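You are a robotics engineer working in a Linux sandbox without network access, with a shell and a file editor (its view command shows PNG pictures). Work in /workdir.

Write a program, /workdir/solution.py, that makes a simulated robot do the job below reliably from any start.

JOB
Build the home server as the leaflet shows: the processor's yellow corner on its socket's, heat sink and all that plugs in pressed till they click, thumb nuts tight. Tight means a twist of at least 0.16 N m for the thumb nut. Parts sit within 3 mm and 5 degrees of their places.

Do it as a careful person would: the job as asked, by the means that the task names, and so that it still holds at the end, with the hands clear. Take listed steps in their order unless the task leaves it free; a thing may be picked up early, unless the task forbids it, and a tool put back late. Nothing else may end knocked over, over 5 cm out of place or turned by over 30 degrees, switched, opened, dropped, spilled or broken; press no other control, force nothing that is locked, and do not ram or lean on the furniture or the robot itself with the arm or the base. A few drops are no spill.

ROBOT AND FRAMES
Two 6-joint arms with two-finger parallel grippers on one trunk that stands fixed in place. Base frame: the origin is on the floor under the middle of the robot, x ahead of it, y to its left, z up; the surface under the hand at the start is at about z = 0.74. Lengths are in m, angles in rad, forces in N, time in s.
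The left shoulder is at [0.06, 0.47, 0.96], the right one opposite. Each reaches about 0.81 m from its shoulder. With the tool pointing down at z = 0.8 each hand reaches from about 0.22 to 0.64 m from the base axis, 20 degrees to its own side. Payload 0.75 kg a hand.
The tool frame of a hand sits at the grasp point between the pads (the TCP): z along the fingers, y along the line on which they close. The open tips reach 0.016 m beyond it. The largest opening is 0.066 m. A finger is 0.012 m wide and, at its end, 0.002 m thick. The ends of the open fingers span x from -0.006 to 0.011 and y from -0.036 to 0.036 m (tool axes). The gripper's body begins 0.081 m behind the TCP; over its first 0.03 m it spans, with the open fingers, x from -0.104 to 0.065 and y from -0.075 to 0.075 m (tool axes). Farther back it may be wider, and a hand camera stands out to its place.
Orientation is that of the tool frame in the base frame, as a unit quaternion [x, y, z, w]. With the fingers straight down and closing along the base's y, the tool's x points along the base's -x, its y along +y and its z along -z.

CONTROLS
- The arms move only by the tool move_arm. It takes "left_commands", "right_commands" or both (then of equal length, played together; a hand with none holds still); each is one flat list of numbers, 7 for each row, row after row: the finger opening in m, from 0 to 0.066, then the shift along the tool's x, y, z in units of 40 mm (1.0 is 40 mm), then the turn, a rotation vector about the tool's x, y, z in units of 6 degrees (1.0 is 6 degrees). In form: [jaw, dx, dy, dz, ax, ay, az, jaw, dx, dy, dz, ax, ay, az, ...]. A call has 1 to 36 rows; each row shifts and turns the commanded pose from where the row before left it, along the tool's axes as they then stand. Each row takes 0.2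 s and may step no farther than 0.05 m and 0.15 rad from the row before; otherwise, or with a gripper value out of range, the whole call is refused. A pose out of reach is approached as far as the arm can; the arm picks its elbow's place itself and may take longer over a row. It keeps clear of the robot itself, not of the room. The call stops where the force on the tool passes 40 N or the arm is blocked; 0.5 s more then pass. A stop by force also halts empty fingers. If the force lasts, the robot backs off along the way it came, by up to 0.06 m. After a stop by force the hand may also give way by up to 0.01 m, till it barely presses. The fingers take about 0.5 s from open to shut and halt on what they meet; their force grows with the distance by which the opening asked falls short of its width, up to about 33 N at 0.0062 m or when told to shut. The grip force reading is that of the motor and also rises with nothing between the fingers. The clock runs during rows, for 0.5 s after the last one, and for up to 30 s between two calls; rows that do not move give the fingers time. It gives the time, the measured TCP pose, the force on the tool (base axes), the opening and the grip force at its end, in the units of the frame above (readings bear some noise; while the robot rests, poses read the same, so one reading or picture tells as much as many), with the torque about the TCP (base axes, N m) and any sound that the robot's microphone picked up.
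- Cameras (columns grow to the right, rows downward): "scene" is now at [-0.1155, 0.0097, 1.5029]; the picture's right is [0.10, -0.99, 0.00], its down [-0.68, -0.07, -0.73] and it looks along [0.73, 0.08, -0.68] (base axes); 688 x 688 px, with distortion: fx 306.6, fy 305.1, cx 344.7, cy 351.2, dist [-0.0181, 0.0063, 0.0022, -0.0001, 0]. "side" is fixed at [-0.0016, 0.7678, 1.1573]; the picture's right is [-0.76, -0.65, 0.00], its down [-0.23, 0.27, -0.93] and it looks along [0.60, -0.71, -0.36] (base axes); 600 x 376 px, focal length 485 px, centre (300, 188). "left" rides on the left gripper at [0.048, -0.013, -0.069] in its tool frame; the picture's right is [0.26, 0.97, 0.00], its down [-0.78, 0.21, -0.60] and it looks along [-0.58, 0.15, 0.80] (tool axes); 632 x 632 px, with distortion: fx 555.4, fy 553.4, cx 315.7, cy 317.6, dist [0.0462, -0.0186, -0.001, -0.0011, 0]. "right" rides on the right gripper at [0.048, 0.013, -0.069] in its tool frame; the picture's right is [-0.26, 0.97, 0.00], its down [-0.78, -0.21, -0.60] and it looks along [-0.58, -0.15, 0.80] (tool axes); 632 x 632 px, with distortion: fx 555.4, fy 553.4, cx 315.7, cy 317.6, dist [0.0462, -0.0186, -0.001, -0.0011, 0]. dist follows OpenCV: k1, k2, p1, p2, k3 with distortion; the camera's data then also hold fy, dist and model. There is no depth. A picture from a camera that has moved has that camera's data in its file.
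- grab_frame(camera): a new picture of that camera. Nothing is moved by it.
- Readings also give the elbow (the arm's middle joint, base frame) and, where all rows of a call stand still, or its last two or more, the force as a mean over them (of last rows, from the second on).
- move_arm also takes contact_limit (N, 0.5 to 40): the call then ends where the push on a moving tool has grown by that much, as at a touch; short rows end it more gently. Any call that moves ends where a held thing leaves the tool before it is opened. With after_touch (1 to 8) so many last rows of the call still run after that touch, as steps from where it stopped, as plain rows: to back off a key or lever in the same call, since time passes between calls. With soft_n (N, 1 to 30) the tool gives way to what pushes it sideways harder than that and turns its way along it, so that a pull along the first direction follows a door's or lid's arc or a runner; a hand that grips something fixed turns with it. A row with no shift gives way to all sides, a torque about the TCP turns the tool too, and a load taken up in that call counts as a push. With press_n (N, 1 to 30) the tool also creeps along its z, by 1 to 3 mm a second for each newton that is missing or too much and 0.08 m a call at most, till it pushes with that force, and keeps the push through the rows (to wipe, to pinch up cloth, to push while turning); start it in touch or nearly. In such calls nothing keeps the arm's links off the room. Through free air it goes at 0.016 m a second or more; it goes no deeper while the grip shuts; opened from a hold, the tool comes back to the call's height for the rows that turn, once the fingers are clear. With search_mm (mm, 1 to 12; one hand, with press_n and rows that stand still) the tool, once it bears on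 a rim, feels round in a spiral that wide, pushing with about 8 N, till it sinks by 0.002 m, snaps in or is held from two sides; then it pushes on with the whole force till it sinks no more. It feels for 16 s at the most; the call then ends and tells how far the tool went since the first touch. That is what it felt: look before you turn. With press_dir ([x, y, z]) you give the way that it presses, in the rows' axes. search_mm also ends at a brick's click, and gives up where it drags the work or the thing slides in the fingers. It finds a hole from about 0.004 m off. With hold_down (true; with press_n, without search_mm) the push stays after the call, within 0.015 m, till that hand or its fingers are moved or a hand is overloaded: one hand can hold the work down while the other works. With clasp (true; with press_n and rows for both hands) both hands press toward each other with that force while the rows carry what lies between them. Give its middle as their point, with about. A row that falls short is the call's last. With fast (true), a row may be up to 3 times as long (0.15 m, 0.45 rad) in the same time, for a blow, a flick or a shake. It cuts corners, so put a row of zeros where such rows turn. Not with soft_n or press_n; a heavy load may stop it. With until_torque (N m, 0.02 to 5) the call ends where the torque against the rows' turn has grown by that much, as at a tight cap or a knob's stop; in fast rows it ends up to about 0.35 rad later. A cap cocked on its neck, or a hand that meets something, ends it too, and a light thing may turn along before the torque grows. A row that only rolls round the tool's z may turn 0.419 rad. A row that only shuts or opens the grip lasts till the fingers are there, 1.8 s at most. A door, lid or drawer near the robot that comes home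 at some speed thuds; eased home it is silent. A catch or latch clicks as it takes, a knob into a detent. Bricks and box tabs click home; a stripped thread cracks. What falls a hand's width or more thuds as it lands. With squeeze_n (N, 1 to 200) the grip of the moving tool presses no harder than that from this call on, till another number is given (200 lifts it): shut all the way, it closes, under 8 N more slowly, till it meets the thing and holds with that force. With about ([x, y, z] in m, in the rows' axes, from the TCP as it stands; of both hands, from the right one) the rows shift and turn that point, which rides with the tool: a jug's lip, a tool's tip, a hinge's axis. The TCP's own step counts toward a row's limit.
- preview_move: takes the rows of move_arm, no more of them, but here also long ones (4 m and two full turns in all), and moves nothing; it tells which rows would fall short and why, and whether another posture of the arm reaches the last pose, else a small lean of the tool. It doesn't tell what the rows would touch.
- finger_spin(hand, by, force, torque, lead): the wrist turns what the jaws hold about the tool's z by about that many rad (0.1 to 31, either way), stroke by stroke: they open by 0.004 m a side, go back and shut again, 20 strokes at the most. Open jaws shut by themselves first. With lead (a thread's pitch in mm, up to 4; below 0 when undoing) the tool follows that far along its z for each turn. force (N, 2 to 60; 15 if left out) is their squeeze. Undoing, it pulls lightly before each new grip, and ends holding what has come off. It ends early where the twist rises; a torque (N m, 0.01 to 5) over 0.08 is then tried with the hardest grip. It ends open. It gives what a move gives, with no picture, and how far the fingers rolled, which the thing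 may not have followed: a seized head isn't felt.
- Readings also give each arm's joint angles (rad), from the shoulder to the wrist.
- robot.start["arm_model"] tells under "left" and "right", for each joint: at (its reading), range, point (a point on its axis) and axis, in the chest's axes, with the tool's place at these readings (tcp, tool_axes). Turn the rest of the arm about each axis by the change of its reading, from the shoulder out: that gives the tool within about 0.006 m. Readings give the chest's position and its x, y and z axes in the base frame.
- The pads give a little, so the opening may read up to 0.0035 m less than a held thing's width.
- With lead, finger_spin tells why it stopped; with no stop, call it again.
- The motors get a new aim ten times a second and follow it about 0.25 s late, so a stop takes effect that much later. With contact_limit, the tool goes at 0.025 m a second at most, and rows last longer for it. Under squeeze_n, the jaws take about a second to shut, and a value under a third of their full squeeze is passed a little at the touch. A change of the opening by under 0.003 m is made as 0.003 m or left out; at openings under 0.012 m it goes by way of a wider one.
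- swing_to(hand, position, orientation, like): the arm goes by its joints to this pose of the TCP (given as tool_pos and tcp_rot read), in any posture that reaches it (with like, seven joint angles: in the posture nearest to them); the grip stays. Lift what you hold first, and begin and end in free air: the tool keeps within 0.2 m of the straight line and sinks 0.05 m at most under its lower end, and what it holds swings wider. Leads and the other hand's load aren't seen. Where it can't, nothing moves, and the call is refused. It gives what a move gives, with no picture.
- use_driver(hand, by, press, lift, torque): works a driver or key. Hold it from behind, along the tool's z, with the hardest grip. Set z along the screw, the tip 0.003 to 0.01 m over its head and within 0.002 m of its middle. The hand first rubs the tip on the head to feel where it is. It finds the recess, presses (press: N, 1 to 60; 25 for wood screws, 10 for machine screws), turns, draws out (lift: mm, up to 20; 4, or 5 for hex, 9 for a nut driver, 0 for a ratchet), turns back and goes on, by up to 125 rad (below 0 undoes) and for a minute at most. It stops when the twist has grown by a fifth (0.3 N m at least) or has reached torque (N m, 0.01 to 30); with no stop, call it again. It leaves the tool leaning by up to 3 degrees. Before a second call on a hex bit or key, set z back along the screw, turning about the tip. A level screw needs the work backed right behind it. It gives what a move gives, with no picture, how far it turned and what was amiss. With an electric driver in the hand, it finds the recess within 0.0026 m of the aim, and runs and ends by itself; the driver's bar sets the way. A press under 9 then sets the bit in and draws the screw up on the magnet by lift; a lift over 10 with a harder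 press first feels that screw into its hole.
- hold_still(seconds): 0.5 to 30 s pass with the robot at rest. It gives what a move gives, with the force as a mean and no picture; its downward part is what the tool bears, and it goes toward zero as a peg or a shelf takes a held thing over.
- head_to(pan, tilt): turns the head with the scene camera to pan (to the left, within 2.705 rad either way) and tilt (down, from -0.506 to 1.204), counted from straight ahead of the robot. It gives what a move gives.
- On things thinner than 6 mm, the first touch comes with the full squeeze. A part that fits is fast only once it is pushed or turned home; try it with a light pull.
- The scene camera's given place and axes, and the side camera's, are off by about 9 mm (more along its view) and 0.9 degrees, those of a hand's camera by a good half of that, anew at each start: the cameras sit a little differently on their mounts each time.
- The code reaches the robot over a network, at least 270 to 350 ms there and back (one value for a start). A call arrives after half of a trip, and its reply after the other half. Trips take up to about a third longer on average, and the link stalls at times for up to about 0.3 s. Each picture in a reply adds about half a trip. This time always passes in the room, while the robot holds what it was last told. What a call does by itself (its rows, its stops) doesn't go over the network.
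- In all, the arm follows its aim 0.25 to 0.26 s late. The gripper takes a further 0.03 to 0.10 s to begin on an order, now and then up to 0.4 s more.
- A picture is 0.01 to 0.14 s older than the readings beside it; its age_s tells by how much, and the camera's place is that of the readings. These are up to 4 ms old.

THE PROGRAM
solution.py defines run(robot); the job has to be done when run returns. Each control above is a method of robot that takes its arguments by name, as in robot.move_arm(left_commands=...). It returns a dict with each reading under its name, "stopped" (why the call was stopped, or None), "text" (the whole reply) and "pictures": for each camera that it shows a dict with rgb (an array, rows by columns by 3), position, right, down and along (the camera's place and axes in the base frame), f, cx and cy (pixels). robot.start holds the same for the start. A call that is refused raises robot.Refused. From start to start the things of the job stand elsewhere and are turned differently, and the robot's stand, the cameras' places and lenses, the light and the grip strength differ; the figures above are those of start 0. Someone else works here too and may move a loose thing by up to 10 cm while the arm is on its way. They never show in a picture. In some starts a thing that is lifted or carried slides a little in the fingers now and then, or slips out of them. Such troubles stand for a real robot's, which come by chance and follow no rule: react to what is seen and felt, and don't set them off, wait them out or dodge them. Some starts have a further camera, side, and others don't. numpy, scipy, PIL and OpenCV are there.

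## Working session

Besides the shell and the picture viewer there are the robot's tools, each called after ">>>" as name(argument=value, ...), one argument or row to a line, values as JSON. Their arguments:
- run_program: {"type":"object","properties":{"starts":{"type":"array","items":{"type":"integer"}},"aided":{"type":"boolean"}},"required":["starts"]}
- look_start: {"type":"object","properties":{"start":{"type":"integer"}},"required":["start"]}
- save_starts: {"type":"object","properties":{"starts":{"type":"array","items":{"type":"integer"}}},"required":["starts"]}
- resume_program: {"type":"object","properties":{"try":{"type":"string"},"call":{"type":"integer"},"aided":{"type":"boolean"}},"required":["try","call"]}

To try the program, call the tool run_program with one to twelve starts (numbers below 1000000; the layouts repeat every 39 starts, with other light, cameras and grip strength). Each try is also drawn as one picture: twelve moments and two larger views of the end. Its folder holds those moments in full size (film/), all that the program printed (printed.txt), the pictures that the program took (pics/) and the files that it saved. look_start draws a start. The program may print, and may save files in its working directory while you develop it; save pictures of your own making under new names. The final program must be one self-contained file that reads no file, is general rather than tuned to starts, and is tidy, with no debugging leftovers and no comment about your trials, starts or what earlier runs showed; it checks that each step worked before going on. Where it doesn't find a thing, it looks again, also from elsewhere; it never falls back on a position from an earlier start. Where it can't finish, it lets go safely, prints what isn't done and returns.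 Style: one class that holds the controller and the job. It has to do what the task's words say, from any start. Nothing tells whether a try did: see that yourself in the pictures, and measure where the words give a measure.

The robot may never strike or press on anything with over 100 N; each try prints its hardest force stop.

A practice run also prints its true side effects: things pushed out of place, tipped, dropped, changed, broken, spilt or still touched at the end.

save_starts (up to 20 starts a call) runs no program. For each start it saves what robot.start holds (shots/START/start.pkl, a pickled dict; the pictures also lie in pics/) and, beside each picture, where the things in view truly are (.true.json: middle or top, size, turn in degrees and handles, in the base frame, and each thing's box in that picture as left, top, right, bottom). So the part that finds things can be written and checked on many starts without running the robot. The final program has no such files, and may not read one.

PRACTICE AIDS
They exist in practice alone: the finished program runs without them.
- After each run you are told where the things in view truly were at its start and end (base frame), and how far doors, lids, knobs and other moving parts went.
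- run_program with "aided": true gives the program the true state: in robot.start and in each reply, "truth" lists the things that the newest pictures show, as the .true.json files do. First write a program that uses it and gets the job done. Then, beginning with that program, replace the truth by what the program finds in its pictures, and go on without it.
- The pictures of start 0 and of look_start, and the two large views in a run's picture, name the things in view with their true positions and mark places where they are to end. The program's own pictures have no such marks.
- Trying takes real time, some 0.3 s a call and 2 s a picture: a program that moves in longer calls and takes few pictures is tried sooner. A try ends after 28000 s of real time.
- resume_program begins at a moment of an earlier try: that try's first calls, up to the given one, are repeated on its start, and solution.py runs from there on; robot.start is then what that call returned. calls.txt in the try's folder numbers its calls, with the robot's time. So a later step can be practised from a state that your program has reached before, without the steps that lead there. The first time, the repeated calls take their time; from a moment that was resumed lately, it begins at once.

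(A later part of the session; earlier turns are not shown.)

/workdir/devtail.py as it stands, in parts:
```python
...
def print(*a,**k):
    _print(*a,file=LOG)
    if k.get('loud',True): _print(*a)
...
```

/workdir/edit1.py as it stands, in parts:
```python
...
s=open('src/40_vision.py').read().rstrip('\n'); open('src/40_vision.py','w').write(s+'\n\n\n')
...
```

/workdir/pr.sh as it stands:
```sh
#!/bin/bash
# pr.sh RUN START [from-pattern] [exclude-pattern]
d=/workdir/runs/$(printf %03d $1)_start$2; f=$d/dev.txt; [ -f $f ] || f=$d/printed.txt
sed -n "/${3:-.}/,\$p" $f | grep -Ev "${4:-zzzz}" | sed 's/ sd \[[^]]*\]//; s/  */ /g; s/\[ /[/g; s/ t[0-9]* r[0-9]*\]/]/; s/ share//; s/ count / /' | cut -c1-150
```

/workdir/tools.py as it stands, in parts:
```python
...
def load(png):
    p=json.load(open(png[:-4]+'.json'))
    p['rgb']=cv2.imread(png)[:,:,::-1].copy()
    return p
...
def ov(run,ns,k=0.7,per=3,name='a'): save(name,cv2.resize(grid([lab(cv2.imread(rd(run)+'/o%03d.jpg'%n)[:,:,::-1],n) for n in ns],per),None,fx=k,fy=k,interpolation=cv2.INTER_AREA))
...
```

>>> run_program(
  starts=[145,127,129],
)

```text
start 145: the program ran to its end; ended at 2728 s after 1292 calls; force stops 0; side effects: none; picture: runs/038_start145/film.png
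truly, at the start (base frame, m): server chassis middle [0.545, 0.078, 0.81], turned -88.0 degrees; processor middle [0.523, 0.279, 0.758], turned -93.0 degrees; spacer tube middle [0.653, -0.105, 0.803], turned -90.0 degrees; spacer tube middle [0.653, -0.165, 0.803], turned -90.0 degrees; spacer tube middle [0.653, -0.225, 0.803], turned -90.0 degrees; spacer tube middle [0.653, -0.285, 0.803], turned -90.0 degrees; clear cover middle [0.505, -0.314, 0.769], turned -94.0 degrees; heat sink middle [0.432, 0.439, 0.759], turned -93.0 degrees; memory module middle [0.533, 0.459, 0.762], turned -93.0 degrees; memory module middle [0.531, 0.419, 0.762], turned -93.0 degrees; boot stick middle [0.618, 0.274, 0.765], turned -93.0 degrees; network card middle [0.529, 0.379, 0.775], turned -93.0 degrees; controller card middle [0.526, 0.339, 0.777], turned -93.0 degrees; red drive middle [0.623, 0.374, 0.797], turned -93.0 degrees; yellow drive middle [0.628, 0.454, 0.797], turned -93.0 degrees; blue drive middle [0.621, 0.334, 0.797], turned -93.0 degrees
truly, at the end (base frame, m): server chassis middle [0.447, 0.064, 0.81], turned -86.0 degrees; processor middle [0.404, 0.113, 0.763], turned -86.0 degrees; spacer tube middle [0.523, 0.172, 0.807], turned -16.0 degrees; spacer tube middle [0.536, -0.032, 0.807], turned -72.0 degrees; spacer tube middle [0.359, 0.16, 0.807], turned -28.0 degrees; spacer tube middle [0.372, -0.043, 0.807], turned -14.0 degrees; clear cover middle [0.448, 0.065, 0.879], turned -86.0 degrees; heat sink middle [0.404, 0.114, 0.781], turned -86.0 degrees; memory module middle [0.408, 0.054, 0.774], turned -86.0 degrees; memory module middle [0.41, 0.027, 0.774], turned -86.0 degrees; boot stick middle [0.483, 0.143, 0.777], turned -84.0 degrees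; network card middle [0.412, -0.002, 0.787], turned -86.0 degrees; controller card middle [0.493, -0.005, 0.789], turned -86.0 degrees; red drive middle [0.485, 0.112, 0.81], turned -86.0 degrees; yellow drive middle [0.487, 0.084, 0.81], turned -86.0 degrees; blue drive middle [0.489, 0.056, 0.81], turned -86.0 degrees
[35 t113 r110] HUNT 12 clear cover True [   1.1 -116.6   -2.6    7.4   -0.1   -3.5]
Trouble: the processor does not sit in its place
[93 t240 r184] REGROUP processor
Trouble: the boot stick does not go in
[364 t765 r549] REGROUP boot stick
   !call 1151 move_arm stopped in row 1 (left hand): the arm was blocked; the commanded pose is now the measured one
The server is built.
[1292 t2728 r2059] end {'move_arm': 1537, 'grab_frame': 204} cpu 301

start 127: the program ran to its end; ended at 2554 s after 1149 calls; force stops 0; side effects: none; picture: runs/038_start127/film.png
truly, at the start (base frame, m): server chassis middle [0.382, 0.027, 0.81], turned 98.0 degrees; processor middle [0.428, 0.233, 0.758], turned -97.0 degrees; spacer tube middle [0.553, -0.155, 0.803], turned -90.0 degrees; spacer tube middle [0.553, -0.215, 0.803], turned -90.0 degrees; spacer tube middle [0.553, -0.275, 0.803], turned -90.0 degrees; spacer tube middle [0.553, -0.335, 0.803], turned -90.0 degrees; clear cover middle [0.418, -0.246, 0.771], turned 91.0 degrees; heat sink middle [0.347, 0.399, 0.759], turned -97.0 degrees; memory module middle [0.449, 0.412, 0.762], turned -97.0 degrees; memory module middle [0.445, 0.372, 0.762], turned -97.0 degrees; boot stick middle [0.522, 0.222, 0.765], turned -97.0 degrees; network card middle [0.44, 0.332, 0.775], turned -97.0 degrees; controller card middle [0.435, 0.293, 0.777], turned -97.0 degrees; red drive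 middle [0.534, 0.321, 0.797], turned -97.0 degrees; yellow drive middle [0.544, 0.4, 0.797], turned -97.0 degrees; blue drive middle [0.529, 0.281, 0.797], turned -97.0 degrees
truly, at the end (base frame, m): server chassis middle [0.366, 0.031, 0.81], turned -90.0 degrees; processor middle [0.326, 0.083, 0.763], turned -89.0 degrees; spacer tube middle [0.447, 0.134, 0.807], turned 12.0 degrees; spacer tube middle [0.449, -0.07, 0.807], turned -26.0 degrees; spacer tube middle [0.284, 0.132, 0.807], turned -106.0 degrees; spacer tube middle [0.285, -0.071, 0.807], turned -17.0 degrees; clear cover middle [0.365, 0.03, 0.88], turned 90.0 degrees; heat sink middle [0.326, 0.083, 0.781], turned -89.0 degrees; memory module middle [0.326, 0.023, 0.774], turned -90.0 degrees; memory module middle [0.327, -0.004, 0.774], turned -90.0 degrees; boot stick middle [0.407, 0.108, 0.777], turned -89.0 degrees; network card middle [0.327, -0.033, 0.787], turned -90.0 degrees; controller card middle [0.408, -0.04, 0.789], turned -90.0 degrees; red drive middle [0.407, 0.077, 0.81], turned -90.0 degrees; yellow drive middle [0.407, 0.049, 0.81], turned -90.0 degrees; blue drive middle [0.407, 0.021, 0.81], turned -90.0 degrees
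Trouble: the boot stick does not go in
[400 t888 r644] REGROUP boot stick
Trouble: the near left spacer tube does not go in
[734 t1562 r1150] REGROUP near left spacer tube
The server is built.
[1149 t2554 r1868] end {'move_arm': 1335, 'grab_frame': 201} cpu 315

start 129: the program ran to its end; ended at 2032 s after 926 calls; force stops 0; side effects: none; picture: runs/038_start129/film.png
truly, at the start (base frame, m): server chassis middle [0.532, 0.028, 0.81], turned -83.0 degrees; processor middle [0.526, 0.224, 0.758], turned -92.0 degrees; spacer tube middle [0.635, -0.167, 0.803], turned -89.0 degrees; spacer tube middle [0.636, -0.227, 0.803], turned -89.0 degrees; spacer tube middle [0.638, -0.287, 0.803], turned -89.0 degrees; spacer tube middle [0.639, -0.347, 0.803], turned -89.0 degrees; clear cover middle [0.468, -0.33, 0.771], turned -172.0 degrees; heat sink middle [0.43, 0.382, 0.759], turned -92.0 degrees; memory module middle [0.531, 0.404, 0.762], turned -92.0 degrees; memory module middle [0.53, 0.364, 0.762], turned -92.0 degrees; boot stick middle [0.621, 0.221, 0.765], turned -92.0 degrees; network card middle [0.529, 0.324, 0.775], turned -92.0 degrees; controller card middle [0.528, 0.284, 0.777], turned -92.0 degrees; red drive middle [0.624, 0.321, 0.797], turned -92.0 degrees; yellow drive middle [0.626, 0.401, 0.797], turned -92.0 degrees; blue drive middle [0.623, 0.281, 0.797], turned -92.0 degrees
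truly, at the end (base frame, m): server chassis middle [0.446, -0.044, 0.81], turned -89.0 degrees; processor middle [0.405, 0.008, 0.763], turned -89.0 degrees; spacer tube middle [0.526, 0.06, 0.807], turned -14.0 degrees; spacer tube middle [0.531, -0.143, 0.807], turned -81.0 degrees; spacer tube middle [0.362, 0.056, 0.807], turned -15.0 degrees; spacer tube middle [0.367, -0.148, 0.807], turned 0.0 degrees; clear cover middle [0.446, -0.044, 0.879], turned -89.0 degrees; heat sink middle [0.405, 0.007, 0.781], turned -88.0 degrees; memory module middle [0.406, -0.053, 0.774], turned -89.0 degrees; memory module middle [0.407, -0.08, 0.774], turned -89.0 degrees; boot stick middle [0.485, 0.033, 0.777], turned -88.0 degrees; network card middle [0.408, -0.109, 0.787], turned -88.0 degrees; controller card middle [0.489, -0.115, 0.789], turned -89.0 degrees; red drive middle [0.486, 0.002, 0.81], turned -88.0 degrees; yellow drive middle [0.487, -0.026, 0.81], turned -89.0 degrees; blue drive middle [0.487, -0.054, 0.81], turned -89.0 degrees
[35 t114 r109] HUNT 12 clear cover True [-22.4 -69.1   0.3  -0.2  -0.1  96.8]
Trouble: the processor does not sit in its place
[132 t306 r226] REGROUP processor
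Trouble: the clear cover does not sit in its place
[783 t1659 r1189] REGROUP clear cover
Trouble: the far right thumb nut is not on its post
[868 t1860 r1330] REGROUP far right thumb nut
Trouble: the far right thumb nut is not to be found
[884 t1908 r1368] REGROUP far right thumb nut
Trouble: the far right thumb nut is not to be found
[897 t1947 r1396] REGROUP far right thumb nut
Trouble: the far right thumb nut is not to be found
[910 t1983 r1423] REGROUP far right thumb nut
Trouble: the far right thumb nut is not to be found
Stopped: the far right thumb nut could not be fitted. Not done: far right thumb nut, near right thumb nut, near left thumb nut, far left thumb nut.
[926 t2032 r1458] end {'move_arm': 913, 'grab_frame': 183} cpu 344
```

```bash
cd /workdir && ./pr.sh 38 129 "MARK install clear cover" "haul" | head -130
```

```text
[751] MARK install clear cover
[752] GRIP right clear cover merit 1.66 [2.2 0.0 24.2] tilt 6
[754] pic 151 right cover tray 0.80 19 move [1.5 1.7 -0.9 -0.0 -0.2 -0.2]
[754] pic 151 right clear cover 0.55 192 move [2.5 0.8 -0.9 -0.0 0.6 -0.6]
[754] pic 151 right clear cover 0.56 194 move [2.4 0.8 -0.7 0.0 0.6 -0.6]
[756] settle 2 [-0.1 6.3 -32.8 -0.8 0.3 -0.2] -> [1.7 0.5 0.9 0.4 -0.8 -0.1]
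[758] settle 1 [-2.3 0.7 -1.9 -0.2 0.0 -0.2] -> [0.4 -0.1 -0.5 -0.1 -0.2 -0.0]
[763] pic 152 left chassis 0.44 211 move [0.1 0.1 -0.6 -0.0 0.0 0.1]
[763] pic 152 left chassis 0.43 198 move [0.3 0.2 -1.0 -0.1 0.1 0.1]
[763] pic 152 left chassis 0.44 205 move [0.2 0.1 -0.3 -0.0 0.0 0.0]
[763] pic 152 left chassis 0.14 62 move [0.7 -4.1 -0.9 -0.1 -0.0 2.0]
[763] pic 152 left chassis 0.12 62 move [3.6 12.6 0.0 0.1 -0.1 2.7]
[763] pic 152 left chassis 0.10 29 move [1.4 2.7 1.0 -0.0 -0.0 -2.0]
[763] HUNT 152 chassis False 
[764] pic 153 right chassis 0.48 172 move [-1.3 -0.5 0.1 0.0 -0.1 0.4]
[765] pic 154 left chassis 0.44 205 move [0.3 0.1 -0.1 -0.0 0.0 -0.0]
[765] pic 154 left clear cover 0.60 193 move [0.4 0.3 -0.6 -0.1 -0.4 0.3]
[765] pic 154 left clear cover 0.68 215 move [0.1 0.7 -0.6 -0.7 -0.5 0.9]
[769] settle 4 [3.5 -0.9 2.9 0.5 -0.5 0.0] -> [-0.5 -0.8 -1.0 -0.6 0.4 -0.1]
[770] pic 155 right chassis 0.53 178 move [-0.4 -0.0 0.0 0.0 0.0 -0.0]
[771] pic 156 left chassis 0.44 217 move [0.2 0.0 -0.2 -0.0 0.0 -0.0]
[771] pic 156 left clear cover 0.68 222 move [0.1 0.6 0.6 -0.2 -0.1 0.1]
[771] pic 156 left clear cover 0.68 225 move [0.2 0.8 1.0 -0.3 -0.1 0.2]
[774] settle 3 [-0.5 -0.5 -4.9 -0.7 0.6 -0.2] -> [-0.3 0.5 1.0 -1.0 0.4 -0.1]
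[775] bear [0. 0. 0.] F [14.6 16.7 -1.2] [0.1 -0.6 12.2 -0.5 -1.1 0.0] gap 13.6
[776] bear [-0. -0. -4.] F [-16.1 -16.1 -4.3] [-0.1 -0.2 5.4 0.6 -0.1 0.1] gap 13.6
[777] bear [-0. -0. -3.] F [1.4 0.2 7.3] [0.3 -1.0 1.6 0.2 0.1 -0.1] gap 13.6
[778] bear [-0. -0. -6.] F [-9.2 -10.9 6.9] [0.3 -1.0 1.6 0.2 0.1 -0.1] gap 13.6
[782] pic 157 left chassis 0.43 218 move [0.2 -0.2 -0.4 -0.0 0.0 -0.0]
[782] pic 157 left clear cover 0.74 348 move [2.4 -0.1 -0.4 -0.2 0.1 0.1]
[782] SITS clear cover False [2.3 -0.1 2.7 -0.2 0.1 0.1]
[783] pic 158 right chassis 0.55 204 move [-0.6 -0.3 0.0 -0.0 0.0 -0.0]
[783] pic 158 right clear cover 0.50 107 move [-0.5 -0.3 -0.7 -0.2 0.2 -0.1]
[783] pic 158 right clear cover 0.89 195 move [-0.1 -1.9 -3.0 -0.2 -0.8 -0.1]
[783] SITS clear cover False [2.1 -1.9 -0.4 -0.4 -0.7 0.0]
Trouble: the clear cover does not sit in its place
[783] REGROUP clear cover
[783] MARK regroup
[789] pic 159 scene chassis 0.56 405 move [0.4 -0.9 0.9 -0.0 0.1 -0.1]
[791] pic 160 left chassis 0.45 218 move [0.1 -0.1 0.3 0.0 -0.0 -0.0]
[791] pic 160 left chassis 0.45 217 move [0.0 -0.2 0.3 -0.0 0.0 -0.0]
[791] pic 160 left chassis 0.45 218 move [-0.0 -0.0 0.1 -0.0 0.0 0.0]
[791] pic 160 left chassis 0.08 40 move [3.8 3.0 0.4 0.0 -0.0 -4.3]
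[791] pic 160 left chassis 0.09 29 move [1.0 2.2 -0.4 0.0 0.1 -0.1]
[791] pic 160 left chassis 0.07 26 move [-2.5 -0.8 -1.2 0.0 0.0 -0.5]
[791] HUNT 160 chassis False 
[794] pic 161 right chassis 0.43 219 move [-2.1 -1.3 -0.3 -0.0 0.0 0.2]
[794] pic 161 right chassis 0.43 218 move [-2.1 -1.3 -0.5 -0.1 -0.0 0.2]
[794] pic 161 right chassis 0.43 221 move [-0.1 0.1 -0.4 0.0 -0.0 -0.0]
[794] pic 161 right chassis 0.43 220 move [3.7 11.0 -0.4 -0.1 -0.1 7.6]
[794] pic 161 right chassis 0.11 53 move [2.6 1.9 -0.4 -0.1 0.0 2.2]
[794] pic 161 right chassis 0.11 63 move [-0.1 -8.6 1.9 0.1 0.0 -5.2]
[794] HUNT 161 chassis False 
[794] pic 161 right clear cover 0.68 451 move [-0.8 0.8 1.6 0.1 0.3 0.1]
[794] MARK install clear cover
[794] GRIP right clear cover merit 1.61 [2.2 0.0 24.2] tilt 6
[796] pic 162 right chassis 0.51 197 move [0.7 1.1 0.1 0.0 0.0 0.0]
[796] pic 162 right clear cover 0.62 237 move [0.3 -0.3 -0.0 0.1 0.0 -0.0]
[798] settle 2 [4.8 2.4 -26.7 0.0 -0.2 -0.0] -> [-1.5 -1.3 -2.5 0.0 -0.3 -0.3]
[801] settle 2 [0.3 3.9 4.0 0.3 -0.5 0.2] -> [0.2 1.1 0.1 0.2 0.9 0.1]
[804] bear [-0. -0. -3.] F [10.4 12.5 0.3] [0.2 0.1 -0.2 -0.5 -0.4 -0.3] gap 13.6
[805] bear [-0. -0. -6.] F [-9.4 -9.3 10.7] [0.1 -0.2 -1.4 -0.2 -0.3 -0.3] gap 13.6
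[809] pic 163 left chassis 0.43 197 move [-0.1 -0.7 -0.5 -0.0 0.0 -0.0]
[809] pic 163 left clear cover 0.71 332 move [0.7 1.0 0.9 -0.2 0.1 0.1]
[809] SITS clear cover True [0.7 0.9 0.9 -0.2 0.1 0.1]
[809] MARK install far right thumb nut
[810] GRIP left far right thumb nut merit 0.71 [0.0 0.0 19.0] tilt 0
[812] pic 164 left parts tray 0.68 145 move [-0.8 -0.8 -0.3 0.0 0.0 0.1]
[812] pic 164 left far right thumb nut 0.59 55 move [0.0 0.0 -0.0 -0.0 0.0 0.0]
[812] pic 164 left far right thumb nut 0.59 55 move [0.0 0.0 -0.1 -0.0 0.0 0.0]
[813] settle 1 [1.5 1.7 -27.7 -0.1 -0.2 0.4] -> [0.4 -1.7 -1.3 -0.2 -0.2 -0.1]
[815] settle 1 [-0.6 -0.7 -3.1 -0.1 0.3 -0.3] -> [-0.2 -0.4 0.1 0.1 0.2 0.3]
[819] pic 165 left chassis 0.52 154 move [0.4 -0.5 0.6 0.0 -0.2 0.0]
[819] pic 165 left far right thumb nut 0.76 51 move [-0.0 -0.3 0.0 -0.0 0.3 0.4]
[820] settle 1 [4.9 -0.0 -0.1 -0.9 -0.8 -0.2] -> [1.3 -0.9 0.5 -1.2 0.3 -0.0]
[821] bear [-0. -0. -2.] F [2.5 -3.5 3.3] [1.1 0.6 1.1 0.3 0.8 0.0] gap 23.6
[825] GRIP right far right thumb nut merit 0.62 [0.0 0.0 19.0] tilt 0
[827] pic 166 right chassis 0.42 167 move [-0.2 -0.8 -0.5 -0.0 0.0 -0.2]
[827] pic 166 right far right thumb nut 0.88 82 move [1.9 3.3 -0.1 0.2 0.3 -4.4]
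[829] settle 2 [6.7 -4.7 -19.1 1.4 -1.0 -4.5] -> [0.6 -0.1 -0.2 -0.8 -0.3 0.1]
[835] settle 5 [-0.4 0.6 -1.1 -0.2 -0.4 0.1] -> [-0.0 -0.8 -0.5 0.2 -0.1 -0.0]
[840] pic 167 left chassis 0.74 172 move [0.4 1.1 -0.6 -0.0 0.1 0.3]
[841] pic 168 right chassis 0.58 118 move [-1.2 -0.8 1.1 0.0 0.0 -0.1]
[841] pic 168 right far right thumb nut 0.80 51 move [0.0 -0.2 -0.8 0.0 -0.7 -0.8]
[841] pic 168 right far right thumb nut 0.80 51 move [0.2 -0.2 -0.6 0.5 -1.2 -0.4]
[843] settle 2 [-2.1 1.0 -27.8 -0.2 -0.1 1.4] -> [-0.3 0.7 0.2 -0.7 -0.3 -0.2]
[844] pic 169 right chassis 0.59 113 move [0.2 0.0 0.5 0.0 -0.0 -0.0]
[844] pic 169 right far right thumb nut 0.81 52 move [0.0 -0.0 0.0 -0.0 -0.1 -0.0]
[844] pic 169 right far right thumb nut 0.82 52 move [0.1 -0.1 0.1 -0.1 -0.4 -0.0]
[846] settle 2 [0.2 0.5 -2.9 -0.7 -0.4 -0.2] -> [-0.5 0.7 1.7 -0.7 -0.3 -0.2]
[847] bear [0. 0. 0.] F [19.1 13.4 0.6] [-0.8 0.4 7.4 -0.8 0.3 0.2] gap 22.8
[848] bear [1.5 0. -3. ] F [6. 3.9 0.3] [-0.6 0.7 7.2 -0.7 0.4 0.1] gap 22.8
[850] MARK screw far right thumb nut
[851] roll jaw 37 to -2.80 q6 -2.796 Mz -0.09 gap 36.8 
[853] settle 2 [-2.9 -1.4 -9.1 -1.1 0.7 -0.0] -> [-0.5 -0.0 -0.4 -0.1 -0.0 0.2]
[854] roll jaw 0 to 2.80 q6 2.791 Mz 0.08 gap 24.0 
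[855] roll jaw 37 to -2.80 q6 -2.791 Mz -0.05 gap 36.8 
[856] settle 1 [-2.6 -1.9 -6.6 -0.7 0.9 -0.0] -> [-1.0 -0.3 -1.5 -0.1 0.1 0.1]
[857] roll jaw 0 to 2.80 q6 2.780 Mz 0.10 gap 5.2 
[859] pic 170 left chassis 0.77 165 move [0.8 0.1 -0.5 0.0 0.1 0.1]
[860] settle 1 [-2.4 -2.0 -0.4 -0.1 0.1 0.0] -> [-0.6 -1.1 0.2 0.2 -0.3 -0.0]
[861] roll jaw 37 to -0.54 q6 -0.534 Mz -0.10 gap 37.2 
[866] settle 5 [1.0 2.9 3.2 0.6 -0.3 0.0] -> [-0.1 -0.5 1.8 -0.1 -0.1 0.1]
[867] roll jaw 37 to -0.34 q6 -0.349 Mz 0.12 gap 36.8 
[868] roll jaw 0 to 0.00 q6 -0.014 Mz 0.15 gap 5.2 
Trouble: the far right thumb nut is not on its post
[868] REGROUP far right thumb nut
[868] MARK regroup
[875] pic 171 scene chassis 0.55 397 move [-1.0 0.1 0.3 0.0 0.1 -0.1]
[877] pic 172 left chassis 0.46 226 move [-1.7 -0.1 0.2 0.0 0.0 -0.1]
[877] pic 172 left chassis 0.45 224 move [-1.7 -0.1 0.3 0.0 0.0 -0.1]
[877] pic 172 left chassis 0.07 30 move [5.0 -1.9 -1.3 -0.0 0.0 0.7]
[877] pic 172 left chassis 0.08 31 move [-5.9 -2.6 1.1 -0.0 0.1 -0.7]
[877] pic 172 left chassis 0.11 51 move [-1.8 -6.2 -1.2 0.0 0.1 -2.4]
[877] pic 172 left chassis 0.10 37 move [6.1 -1.6 2.2 -0.0 -0.0 -2.2]
[877] HUNT 172 chassis False 
[880] pic 173 right chassis 0.47 206 move [-0.4 -0.0 0.4 -0.0 0.1 -0.1]
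[880] pic 173 right far right thumb nut 0.12 12 move [2.6 2.0 -2.6 0.3 0.9 1.3]
[880] pic 173 right far right thumb nut 0.15 16 move [6.1 -5.8 -1.1 -1.7 1.0 -0.5]
[880] pic 173 right far right thumb nut 0.00 0 move [0.0 0.0 0.0 0.0 0.0 0.0]
[880] pic 173 right far right thumb nut 0.36 39 move [-0.3 -0.3 -6.3 1.0 -1.2 1.5]
[880] pic 173 right far right thumb nut 0.37 40 move [-1.1 0.1 -7.2 0.3 0.5 0.2]
[880] pic 173 right far right thumb nut 0.17 18 move [-1.6 0.0 1.0 -0.5 0.1 -1.5]
[880] HUNT 173 far right thumb nut False 
[882] pic 174 right chassis 0.56 203 move [-0.2 1.2 0.3 0.0 -0.0 -0.0]
[882] pic 174 right far right thumb nut 0.13 13 move [-2.5 1.7 2.9 -0.4 -0.5 0.0]
[882] pic 174 right far right thumb nut 0.18 19 move [9.2 12.0 1.2 0.6 -0.4 -0.2]
[882] pic 174 right far right thumb nut 0.34 37 move [-3.0 -2.7 -7.3 0.3 -0.9 -0.8]
[882] pic 174 right far right thumb nut 0.34 6 move [0.4 1.3 0.6 0.4 0.1 1.3]
[882] pic 174 right far right thumb nut 0.24 26 move [-1.9 -2.0 -4.0 -1.1 -0.3 -0.6]
```

View /workdir/runs/038_start129/film.png

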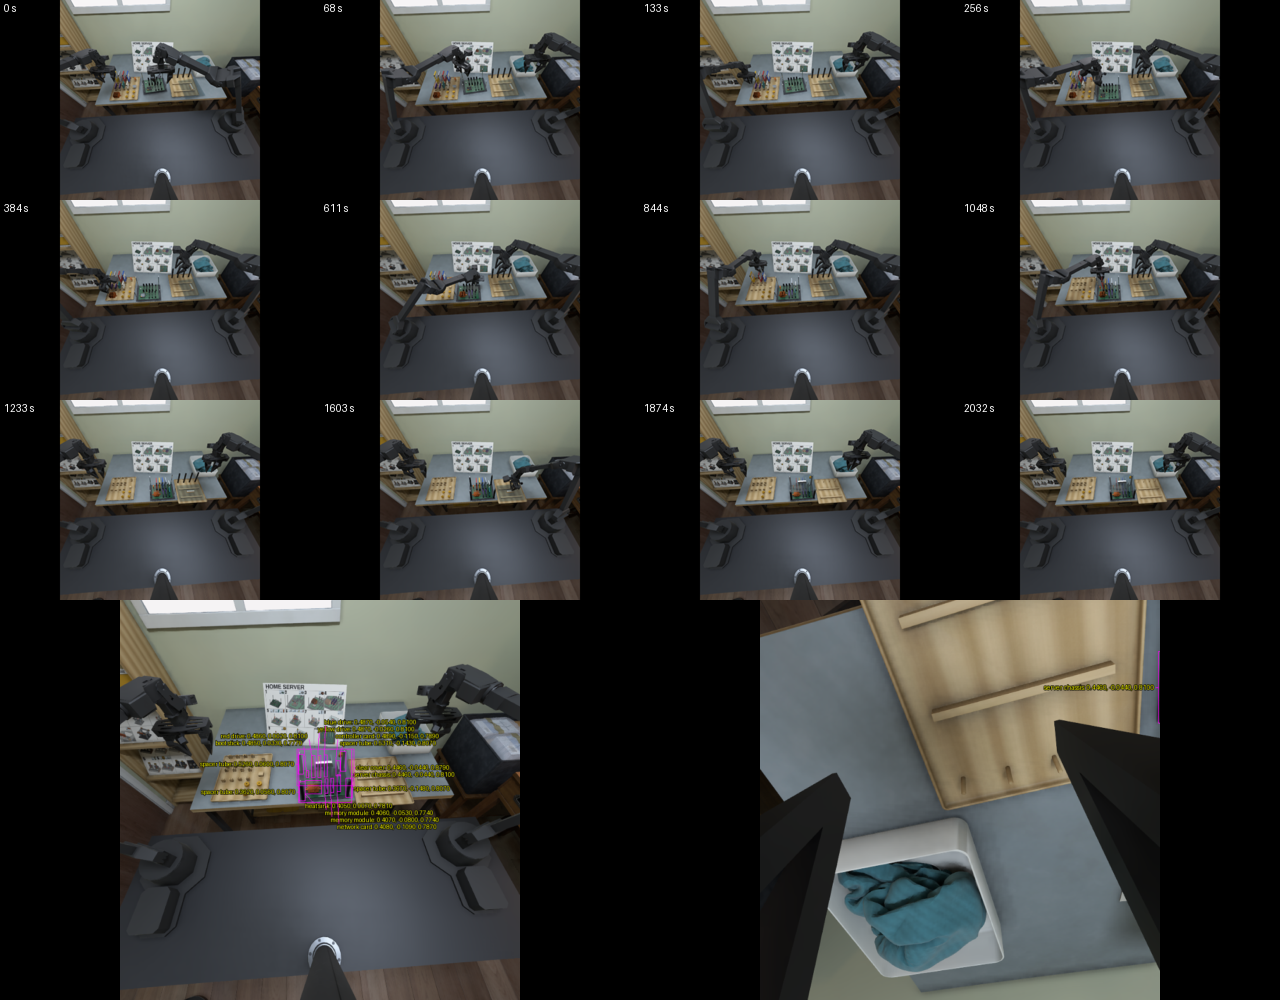

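```bash
cd /workdir && python3 -c "
from tools import *
ov((38,129),[167,169,170,172,173,174],0.68,3)"; cat q1.py; python3 q1.py 38 129 846 858 | cut -c1-230
```

```text
import pickle,sys,numpy as np
np.set_printoptions(suppress=True,precision=3,linewidth=200)
run,start,a,b=sys.argv[1:5]
L=pickle.load(open(f'runs/{int(run):03d}_start{start}/log.pkl','rb'))
off=int(sys.argv[5]) if len(sys.argv)>5 else 0
for n in range(int(a),int(b)+1):
    k,ar,r=L[n-1-off]
    sides=[s for s in('left','right') if s+'_commands' in ar]
    print(n,k,{x:y for x,y in ar.items() if 'commands' not in x},'t',r.get('t'),r.get('stopped'),r.get('heard'))
    for s in sides:
        c=np.array(ar[s+'_commands']).reshape(-1,7)
        print('   ',s,len(c),'rows jaw',c[0,0],'len mm',np.round(np.linalg.norm(c[:,1:4],axis=1)*40).astype(int).tolist(),'deg',np.round(np.linalg.norm(c[:,4:],axis=1)*6).astype(int).tolist())
        print('    pos',r[s+'_tool_pos'],'F',r[s+'_force'],'gap',r[s+'_finger_gap'],'grip',r[s+'_grip_force'])
846 move_arm {} t 1812.6 None None
    right 3 rows jaw 0.0 len mm [3, 0, 0] deg [0, 0, 0]
    pos [0.5301, -0.1393, 0.9023] F [13.6, 9.7, -1.1] gap 0.0228 grip 33.8
847 move_arm {} t 1814.2 None None
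    right 4 rows jaw 0.0 len mm [3, 3, 0, 0] deg [0, 0, 0, 0]
    pos [0.5305, -0.1388, 0.8984] F [18.0, 13.2, 0.5] gap 0.0228 grip 33.2
848 move_arm {} t 1818.4 None None
    right 16 rows jaw 0.0 len mm [9, 9, 9, 4, 9, 9, 4, 9, 9, 4, 9, 9, 4, 7, 0, 0] deg [1, 1, 1, 1, 1, 1, 1, 1, 1, 1, 1, 1, 1, 1, 0, 0]
    pos [0.5305, -0.1392, 0.8982] F [5.6, 3.5, 0.3] gap 0.0228 grip 33.3
849 move_arm {} t 1819.7 None None
    right 2 rows jaw 0.0 len mm [4, 0] deg [0, 0]
    pos [0.53, -0.1394, 0.8981] F [-10.2, -8.1, -3.0] gap 0.0228 grip 33.2
850 move_arm {} t 1821.2 None None
    right 1 rows jaw 0.0318 len mm [0] deg [0]
    pos [0.5301, -0.1388, 0.9013] F [-17.5, -13.3, -2.7] gap 0.032 grip 0.1
851 move_arm {} t 1823.8 None None
    right 8 rows jaw 0.037 len mm [0, 0, 0, 0, 0, 0, 0, 0] deg [0, 23, 23, 23, 23, 23, 23, 23]
    pos [0.5306, -0.1377, 0.9018] F [0.4, -0.7, 1.6] gap 0.0368 grip 0.0
852 move_arm {} t 1825.6 None None
    right 4 rows jaw 0.037 len mm [7, 7, 0, 0] deg [1, 1, 0, 0]
    pos [0.5261, -0.1401, 0.8874] F [-17.1, -13.3, -2.5] gap 0.0368 grip 0.2
853 move_arm {} t 1827.3 None None
    right 4 rows jaw 0.037 len mm [12, 12, 0, 0] deg [1, 1, 0, 0]
    pos [0.5283, -0.1391, 0.893] F [0.2, 0.3, -4.6] gap 0.0368 grip 0.1
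854 move_arm {'until_torque': 0.15} t 1831.6 None None
    right 15 rows jaw 0.0 len mm [0, 0, 0, 0, 0, 0, 0, 0, 0, 0, 0, 0, 0, 0, 0] deg [0, 23, 23, 23, 23, 23, 23, 23, 23, 23, 23, 23, 23, 23, 23]
    pos [0.5299, -0.1382, 0.8985] F [11.1, 8.3, -1.7] gap 0.024 grip 33.2
855 move_arm {} t 1835.4 None None
    right 15 rows jaw 0.037 len mm [0, 0, 0, 0, 0, 0, 0, 0, 0, 0, 0, 0, 0, 0, 0] deg [0, 23, 23, 23, 23, 23, 23, 23, 23, 23, 23, 23, 23, 23, 23]
    pos [0.5303, -0.1372, 0.8993] F [13.8, 9.7, 0.0] gap 0.0368 grip 0.0
856 move_arm {} t 1837.1 None None
    right 4 rows jaw 0.037 len mm [9, 9, 0, 0] deg [1, 1, 0, 0]
    pos [0.5288, -0.1388, 0.8941] F [-4.6, -3.5, 0.8] gap 0.0368 grip 0.0
857 move_arm {'until_torque': 0.15} t 1841.1 None None
    right 15 rows jaw 0.0 len mm [0, 0, 0, 0, 0, 0, 0, 0, 0, 0, 0, 0, 0, 0, 0] deg [0, 23, 23, 23, 23, 23, 23, 23, 23, 23, 23, 23, 23, 23, 23]
    pos [0.5302, -0.139, 0.893] F [-16.9, -13.9, -0.4] gap 0.0052 grip 32.8
858 move_arm {} t 1842.4 None None
    right 1 rows jaw 0.037 len mm [0] deg [0]
    pos [0.5308, -0.1386, 0.893] F [3.1, 1.8, 2.7] gap 0.0372 grip 0.1
```

View /workdir/v/a.png

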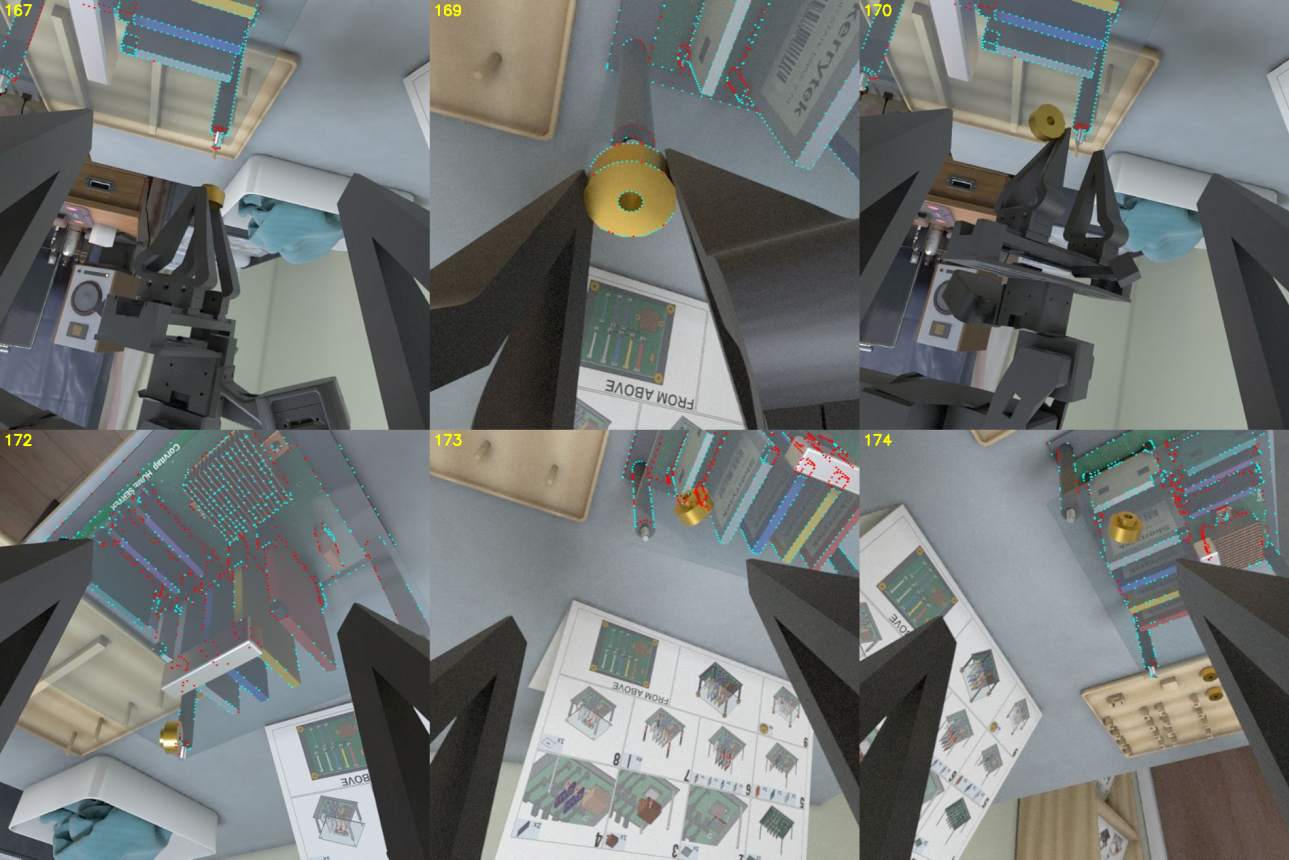

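```bash
cd /workdir && cat > q7.py <<'E'
import pickle,sys,numpy as np
np.set_printoptions(suppress=True,precision=1,linewidth=200)
for d in sys.argv[1:]:
    L=pickle.load(open(f'runs/{d}/log.pkl','rb')); out=[]; 
    for n in range(2,len(L)):
        k,ar,r=L[n]
        for s in('left','right'):
            if s+'_commands' in ar:
                c=np.array(ar[s+'_commands']).reshape(-1,7)
                if len(c)>7 and np.abs(c[:,1:6]).max()==0:
                    p=[np.array(L[j][2][s+'_tool_pos'])*1e3 for j in (n-2,n-1,n) if s+'_tool_pos' in L[j][2]]
                    if len(p)==3: out.append('%s%s%+.1f/%+.1f'%(s[0],'o' if c[0,0] else 'C',p[1][2]-p[0][2],p[2][2]-p[1][2]))
    print(d,' '.join(out))
E
python3 q7.py 038_start145 038_start127
```

```text
038_start145 ro+0.9/-1.0 rC+4.2/+1.0 ro+1.0/+5.3 rC-2.3/-1.7 ro-1.7/-2.1 rC+3.1/-0.4 ro-0.4/+1.3 rC-3.6/-1.3 ro-1.3/-2.2 rC+1.9/-0.5 ro-0.5/+4.7 rC+2.9/+0.0 ro+0.0/+2.7 rC-1.7/-1.0 ro+2.5/+0.5 ro-0.4/-2.3 rC+3.6/+0.2 ro+0.0/+0.1 rC-0.8/-0.9 ro-0.9/-0.8 rC-0.8/-0.8 ro-0.8/-0.5 rC+2.4/-0.2 ro-0.2/+2.3 rC-3.3/-1.0 ro-1.0/-0.2 rC-1.5/-0.8 ro-0.8/-1.0 rC-1.0/-0.9 ro-0.9/-0.4 rC+1.3/+0.3 lo+0.1/+0.5 lC-5.8/-1.2 lo-1.2/-0.6 lC+3.4/+0.0 lo+0.0/+3.0 lC+2.9/-1.0 lo-1.0/-1.9 lC+1.0/-0.3 lo-0.3/-0.2 lC-0.4/-0.4 lo-0.4/+0.4 lC-1.3/+0.1 lo+0.1/+0.6 lC+1.2/+0.0 lo-0.2/+1.0 lC-2.4/-1.3 lo-1.3/-2.7 lC+2.0/-0.3 lo-0.3/+2.9 lC-2.3/-0.2 lo-0.2/+1.7 lC+0.4/-0.7 lo-0.7/+4.2 lC-3.6/-0.3 lo-0.3/+1.9 lC+0.2/+0.1 lo+0.1/+2.1 lC-2.8/+0.1 lo-0.6/-0.3 lC-0.8/+0.1 lo+0.5/+0.5 lC+0.2/-0.1
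038_start127 ro+0.1/-1.8 rC-2.2/-1.1 ro-1.1/+1.8 rC+0.1/-0.5 ro-0.5/+1.1 rC+1.1/-0.1 ro-0.1/+0.3 rC+0.3/-0.4 ro-0.4/+0.7 rC+0.7/+0.1 ro+0.2/+0.6 rC-3.4/-0.9 ro-0.9/-0.1 rC+2.1/+1.5 ro+1.5/+1.9 rC-3.7/-0.6 ro-0.6/-0.2 rC-0.2/-0.5 ro-0.5/-0.3 rC+0.0/-0.2 ro-0.2/+0.6 rC-0.1/-0.1 ro-0.1/+0.5 rC+0.1/+0.1 lo+0.0/+0.5 lC-5.7/-0.8 lo-0.8/-1.5 lC+4.4/-0.4 lo-0.4/+0.1 lC+0.3/-0.3 lo-0.3/-0.1 lC-0.1/-0.2 lo-0.2/+0.4 lC+0.4/-0.1 lo-0.1/+0.3 lC-0.3/-0.1 lo-0.1/+0.4 lC+0.4/-0.1 lo+0.3/+0.8 lC-1.3/-1.0 lo-1.0/-1.5 lC+0.8/+0.0 lo+0.0/+4.3 lC-2.2/-1.7 lo-1.7/-0.1 lC+2.3/+0.2 lo+0.2/+1.8 lC+2.3/-0.1
```

```bash
cd /workdir && ./pr.sh 38 145 "MARK install processor" "haul|chassis" | sed '/install heat/q' | cut -c1-130; echo; ./pr.sh 38 129 "MARK install processor" "haul|chassis" | sed '/install heat/q' | tail -42| cut -c1-130
```

```text
[35] MARK install processor
[41] settle 3 [-6.6 -19.0 -13.0 -0.9 -1.1 -0.3] -> [-1.0 0.5 1.3 0.3 -0.5 0.3]
[46] settle 4 [2.1 -2.3 1.4 0.1 -0.4 -0.1] -> [-1.0 0.9 0.2 0.1 -0.5 0.1]
[50] settle 2 [19.5 2.4 -8.1 1.0 -0.9 -0.5] -> [-0.5 -1.6 0.7 -0.4 -0.5 0.1]
[51] settle 0 [0.7 0.9 -0.5 0.2 -0.1 -0.1] -> [0.7 0.9 -0.5 0.2 -0.1 -0.1]
[69] GRIP left processor merit -1.18 [-3.0 0.0 13.0] tilt 0
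[71] pic 16 left parts tray 0.79 285 move [-0.2 -0.3 -0.1 0.2 0.1 0.0]
[71] pic 16 left processor 0.80 81 move [-0.1 -0.0 -0.3 0.1 0.1 -0.1]
[72] settle 1 [3.5 -2.6 -20.4 -0.5 -1.2 -0.2] -> [-0.8 1.0 -2.0 0.1 -0.7 0.2]
[74] settle 1 [-0.5 -0.4 -2.2 -0.0 -0.0 -0.4] -> [0.0 -0.1 0.3 0.1 -0.2 -0.2]
[80] pic 18 left processor 0.90 76 move [0.5 -0.5 -3.0 -1.3 0.4 -0.1]
[80] pic 18 left processor 0.86 71 move [0.5 -0.4 -3.0 -0.3 0.2 -0.3]
[81] settle 1 [2.6 2.6 -5.9 -0.1 -1.2 -0.0] -> [-0.1 1.3 -0.4 -0.1 0.3 0.2]
[82] pic 19 left processor 0.94 77 move [-0.0 -0.0 -0.1 -0.0 0.1 -0.0]
[82] pic 19 left processor 0.94 77 move [-0.1 -0.0 -0.1 -0.1 0.3 -0.0]
[87] settle 5 [-0.8 0.8 -3.7 -0.2 0.2 0.1] -> [0.8 -1.0 0.5 -0.2 0.4 0.0]
[88] bear [0. 0. 0.] F [7.4 -8.2 -4.7] [-0.2 -0.1 3.3 1.0 -0.5 -0.1] gap 34.8
[92] pic 20 left processor 0.71 79 move [-1.1 2.1 0.6 1.8 1.9 0.0]
[92] SITS processor False [-1.1 2.1 0.6 1.8 1.9 0.1]
[93] pic 21 left processor 0.74 82 move [-0.0 -0.1 0.0 0.1 0.0 -0.0]
[93] SITS processor False [-1.1 2.1 0.5 1.9 2.0 0.0]
Trouble: the processor does not sit in its place
[93] REGROUP processor
[93] MARK regroup
[103] pic 24 left processor 0.99 122 move [1.0 0.6 0.3 0.5 -0.4 0.0]
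[103] MARK install processor
[104] GRIP left processor merit -1.36 [1.3 0.0 17.1] tilt 6
[106] pic 25 left processor 0.92 103 move [-0.0 -0.2 0.3 0.2 -0.6 -0.0]
[107] settle 1 [3.8 -2.3 -27.7 -0.7 -0.6 0.1] -> [0.1 0.0 -1.4 -0.2 0.4 0.2]
[110] settle 2 [-0.7 0.2 -1.8 0.0 0.3 0.1] -> [-1.4 -0.0 -0.3 -0.3 0.1 -0.4]
[116] pic 27 left processor 0.80 65 move [0.2 0.2 1.1 0.3 -0.6 -0.7]
[116] pic 27 left processor 0.87 72 move [0.4 0.4 0.9 1.0 -1.2 -0.0]
[117] settle 1 [-0.3 -1.9 -8.0 0.3 0.1 0.7] -> [0.8 0.2 -1.2 0.7 -0.2 0.3]
[118] pic 28 left processor 0.83 69 move [0.0 0.0 -0.0 0.1 -0.1 -0.0]
[118] pic 28 left processor 0.85 70 move [0.1 0.2 -0.1 0.6 -0.6 0.5]
[122] settle 4 [1.2 -0.7 -3.9 0.7 -0.3 0.3] -> [0.1 0.1 0.2 0.6 0.3 0.1]
[123] bear [0. 0. 0.] F [-1.9 2.6 3.9] [0.4 -0.1 2.0 0.3 -0.6 -0.2] gap 34.8
[127] pic 29 left processor 0.98 104 move [0.4 0.1 -0.1 -0.5 -0.2 0.2]
[127] SITS processor True [0.4 0.1 -0.1 -0.5 -0.2 0.2]
[127] MARK install heat sink

[103] pic 21 left processor 0.94 72 move [0.0 0.0 -0.0 0.0 -0.1 -0.0]
[103] pic 21 left processor 0.94 73 move [0.0 0.1 0.0 0.1 -0.3 -0.1]
[103] settle 0 [0.4 -0.1 -1.9 0.2 -0.3 -0.4] -> [0.4 -0.1 -1.9 0.2 -0.3 -0.4]
[104] bear [0. 0. 0.] F [-0.2 -0.3 4. ] [-1.1 -0.7 3.1 -0.4 -0.1 0.3] gap 34.8
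[107] pic 22 left processor 0.84 65 move [0.0 0.0 0.1 0.1 -0.2 -0.0]
[107] pic 22 left processor 0.84 65 move [0.0 0.0 0.1 0.1 -0.2 -0.0]
[110] settle 3 [1.6 -0.8 -4.8 0.1 -0.8 -0.4] -> [-0.8 0.8 -0.5 0.5 -0.3 0.1]
[111] pic 23 left processor 0.93 72 move [0.0 0.0 0.0 0.1 -0.0 -0.0]
[111] pic 23 left processor 0.93 72 move [0.0 0.0 0.0 0.1 -0.1 -0.1]
[116] settle 5 [-0.3 1.1 -3.2 0.5 -0.2 0.1] -> [0.4 -0.7 0.4 -0.1 -0.6 0.0]
[117] bear [0. 0. 0.] F [-8.7 8.3 3.7] [-1.0 -1.2 3.3 -0.9 0.3 -0.1] gap 34.8
[120] pic 24 left processor 0.84 65 move [-0.0 -0.0 -0.0 0.0 0.1 0.0]
[120] pic 24 left processor 0.84 65 move [-0.0 -0.0 -0.0 0.0 0.1 0.0]
[123] settle 3 [3.0 -1.9 -4.9 -0.7 -1.3 0.1] -> [-1.3 0.6 -0.2 -0.0 -0.2 0.2]
[124] pic 25 left processor 0.92 71 move [0.0 -0.0 0.0 -0.0 -0.0 0.0]
[124] pic 25 left processor 0.92 71 move [0.0 -0.0 0.1 0.0 -0.1 0.1]
[126] settle 2 [-0.7 0.6 -3.0 -0.0 -0.2 0.2] -> [-0.4 -0.3 0.0 -0.2 -0.4 0.2]
[127] bear [0. 0. 0.] F [-0.7 1.1 3.2] [-0.0 0.1 4.0 -0.4 0.3 -0.2] gap 34.8
[131] pic 26 left processor 0.88 96 move [-0.6 -1.6 1.5 -3.2 0.4 -2.4]
[131] SITS processor False [-0.6 -1.5 1.5 -3.2 0.4 -2.3]
[132] pic 27 left processor 0.89 99 move [0.2 0.1 -0.0 -0.2 -0.1 -0.0]
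[132] SITS processor False [-0.6 -1.5 1.5 -3.4 0.4 -2.4]
Trouble: the processor does not sit in its place
[132] REGROUP processor
[132] MARK regroup
[142] pic 30 left processor 0.88 110 move [0.4 0.1 0.0 -0.3 -0.1 0.1]
[142] MARK install processor
[143] GRIP left processor merit -1.33 [3.0 0.0 16.5] tilt 0
[145] pic 31 left processor 0.98 109 move [-0.0 -0.0 -0.1 -0.2 0.0 0.1]
[146] settle 1 [-0.0 -0.2 -23.4 0.0 -0.2 -0.0] -> [-1.5 0.1 -1.9 -0.4 -0.5 -0.1]
[148] settle 1 [0.8 -0.5 -1.3 -0.1 -0.0 0.1] -> [1.2 -0.8 -0.2 -0.2 -0.1 0.1]
[154] pic 33 left processor 0.93 76 move [-0.4 -0.1 -0.1 -0.3 -0.7 0.4]
[154] pic 33 left processor 0.90 74 move [-0.5 -0.1 -0.0 -0.1 -0.4 0.4]
[157] settle 3 [-0.9 1.4 -8.1 0.5 -0.2 -0.3] -> [-0.4 0.7 -1.9 0.1 -0.1 -0.1]
[158] pic 34 left processor 0.96 78 move [-0.0 -0.0 0.0 -0.1 0.1 -0.0]
[158] pic 34 left processor 0.96 78 move [-0.1 -0.0 0.1 -0.1 0.3 -0.0]
[160] settle 2 [-0.2 1.4 -4.8 0.0 -0.2 -0.0] -> [0.8 -0.1 0.6 0.2 0.8 0.2]
[161] bear [0. 0. 0.] F [8.1 -7.1 -2.7] [1.5 1.5 4.1 1.6 -0.9 -0.1] gap 34.8
[162] bear [-0. -0. -4.] F [-8.9 7.5 6.8] [-0.0 -1.0 2.7 0.0 -0.1 -0.1] gap 34.8
[166] pic 35 left processor 0.97 108 move [0.1 0.0 -0.1 0.1 -0.1 0.1]
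[166] SITS processor True [0.1 0.0 -0.1 0.1 -0.1 0.1]
[166] MARK install heat sink
```

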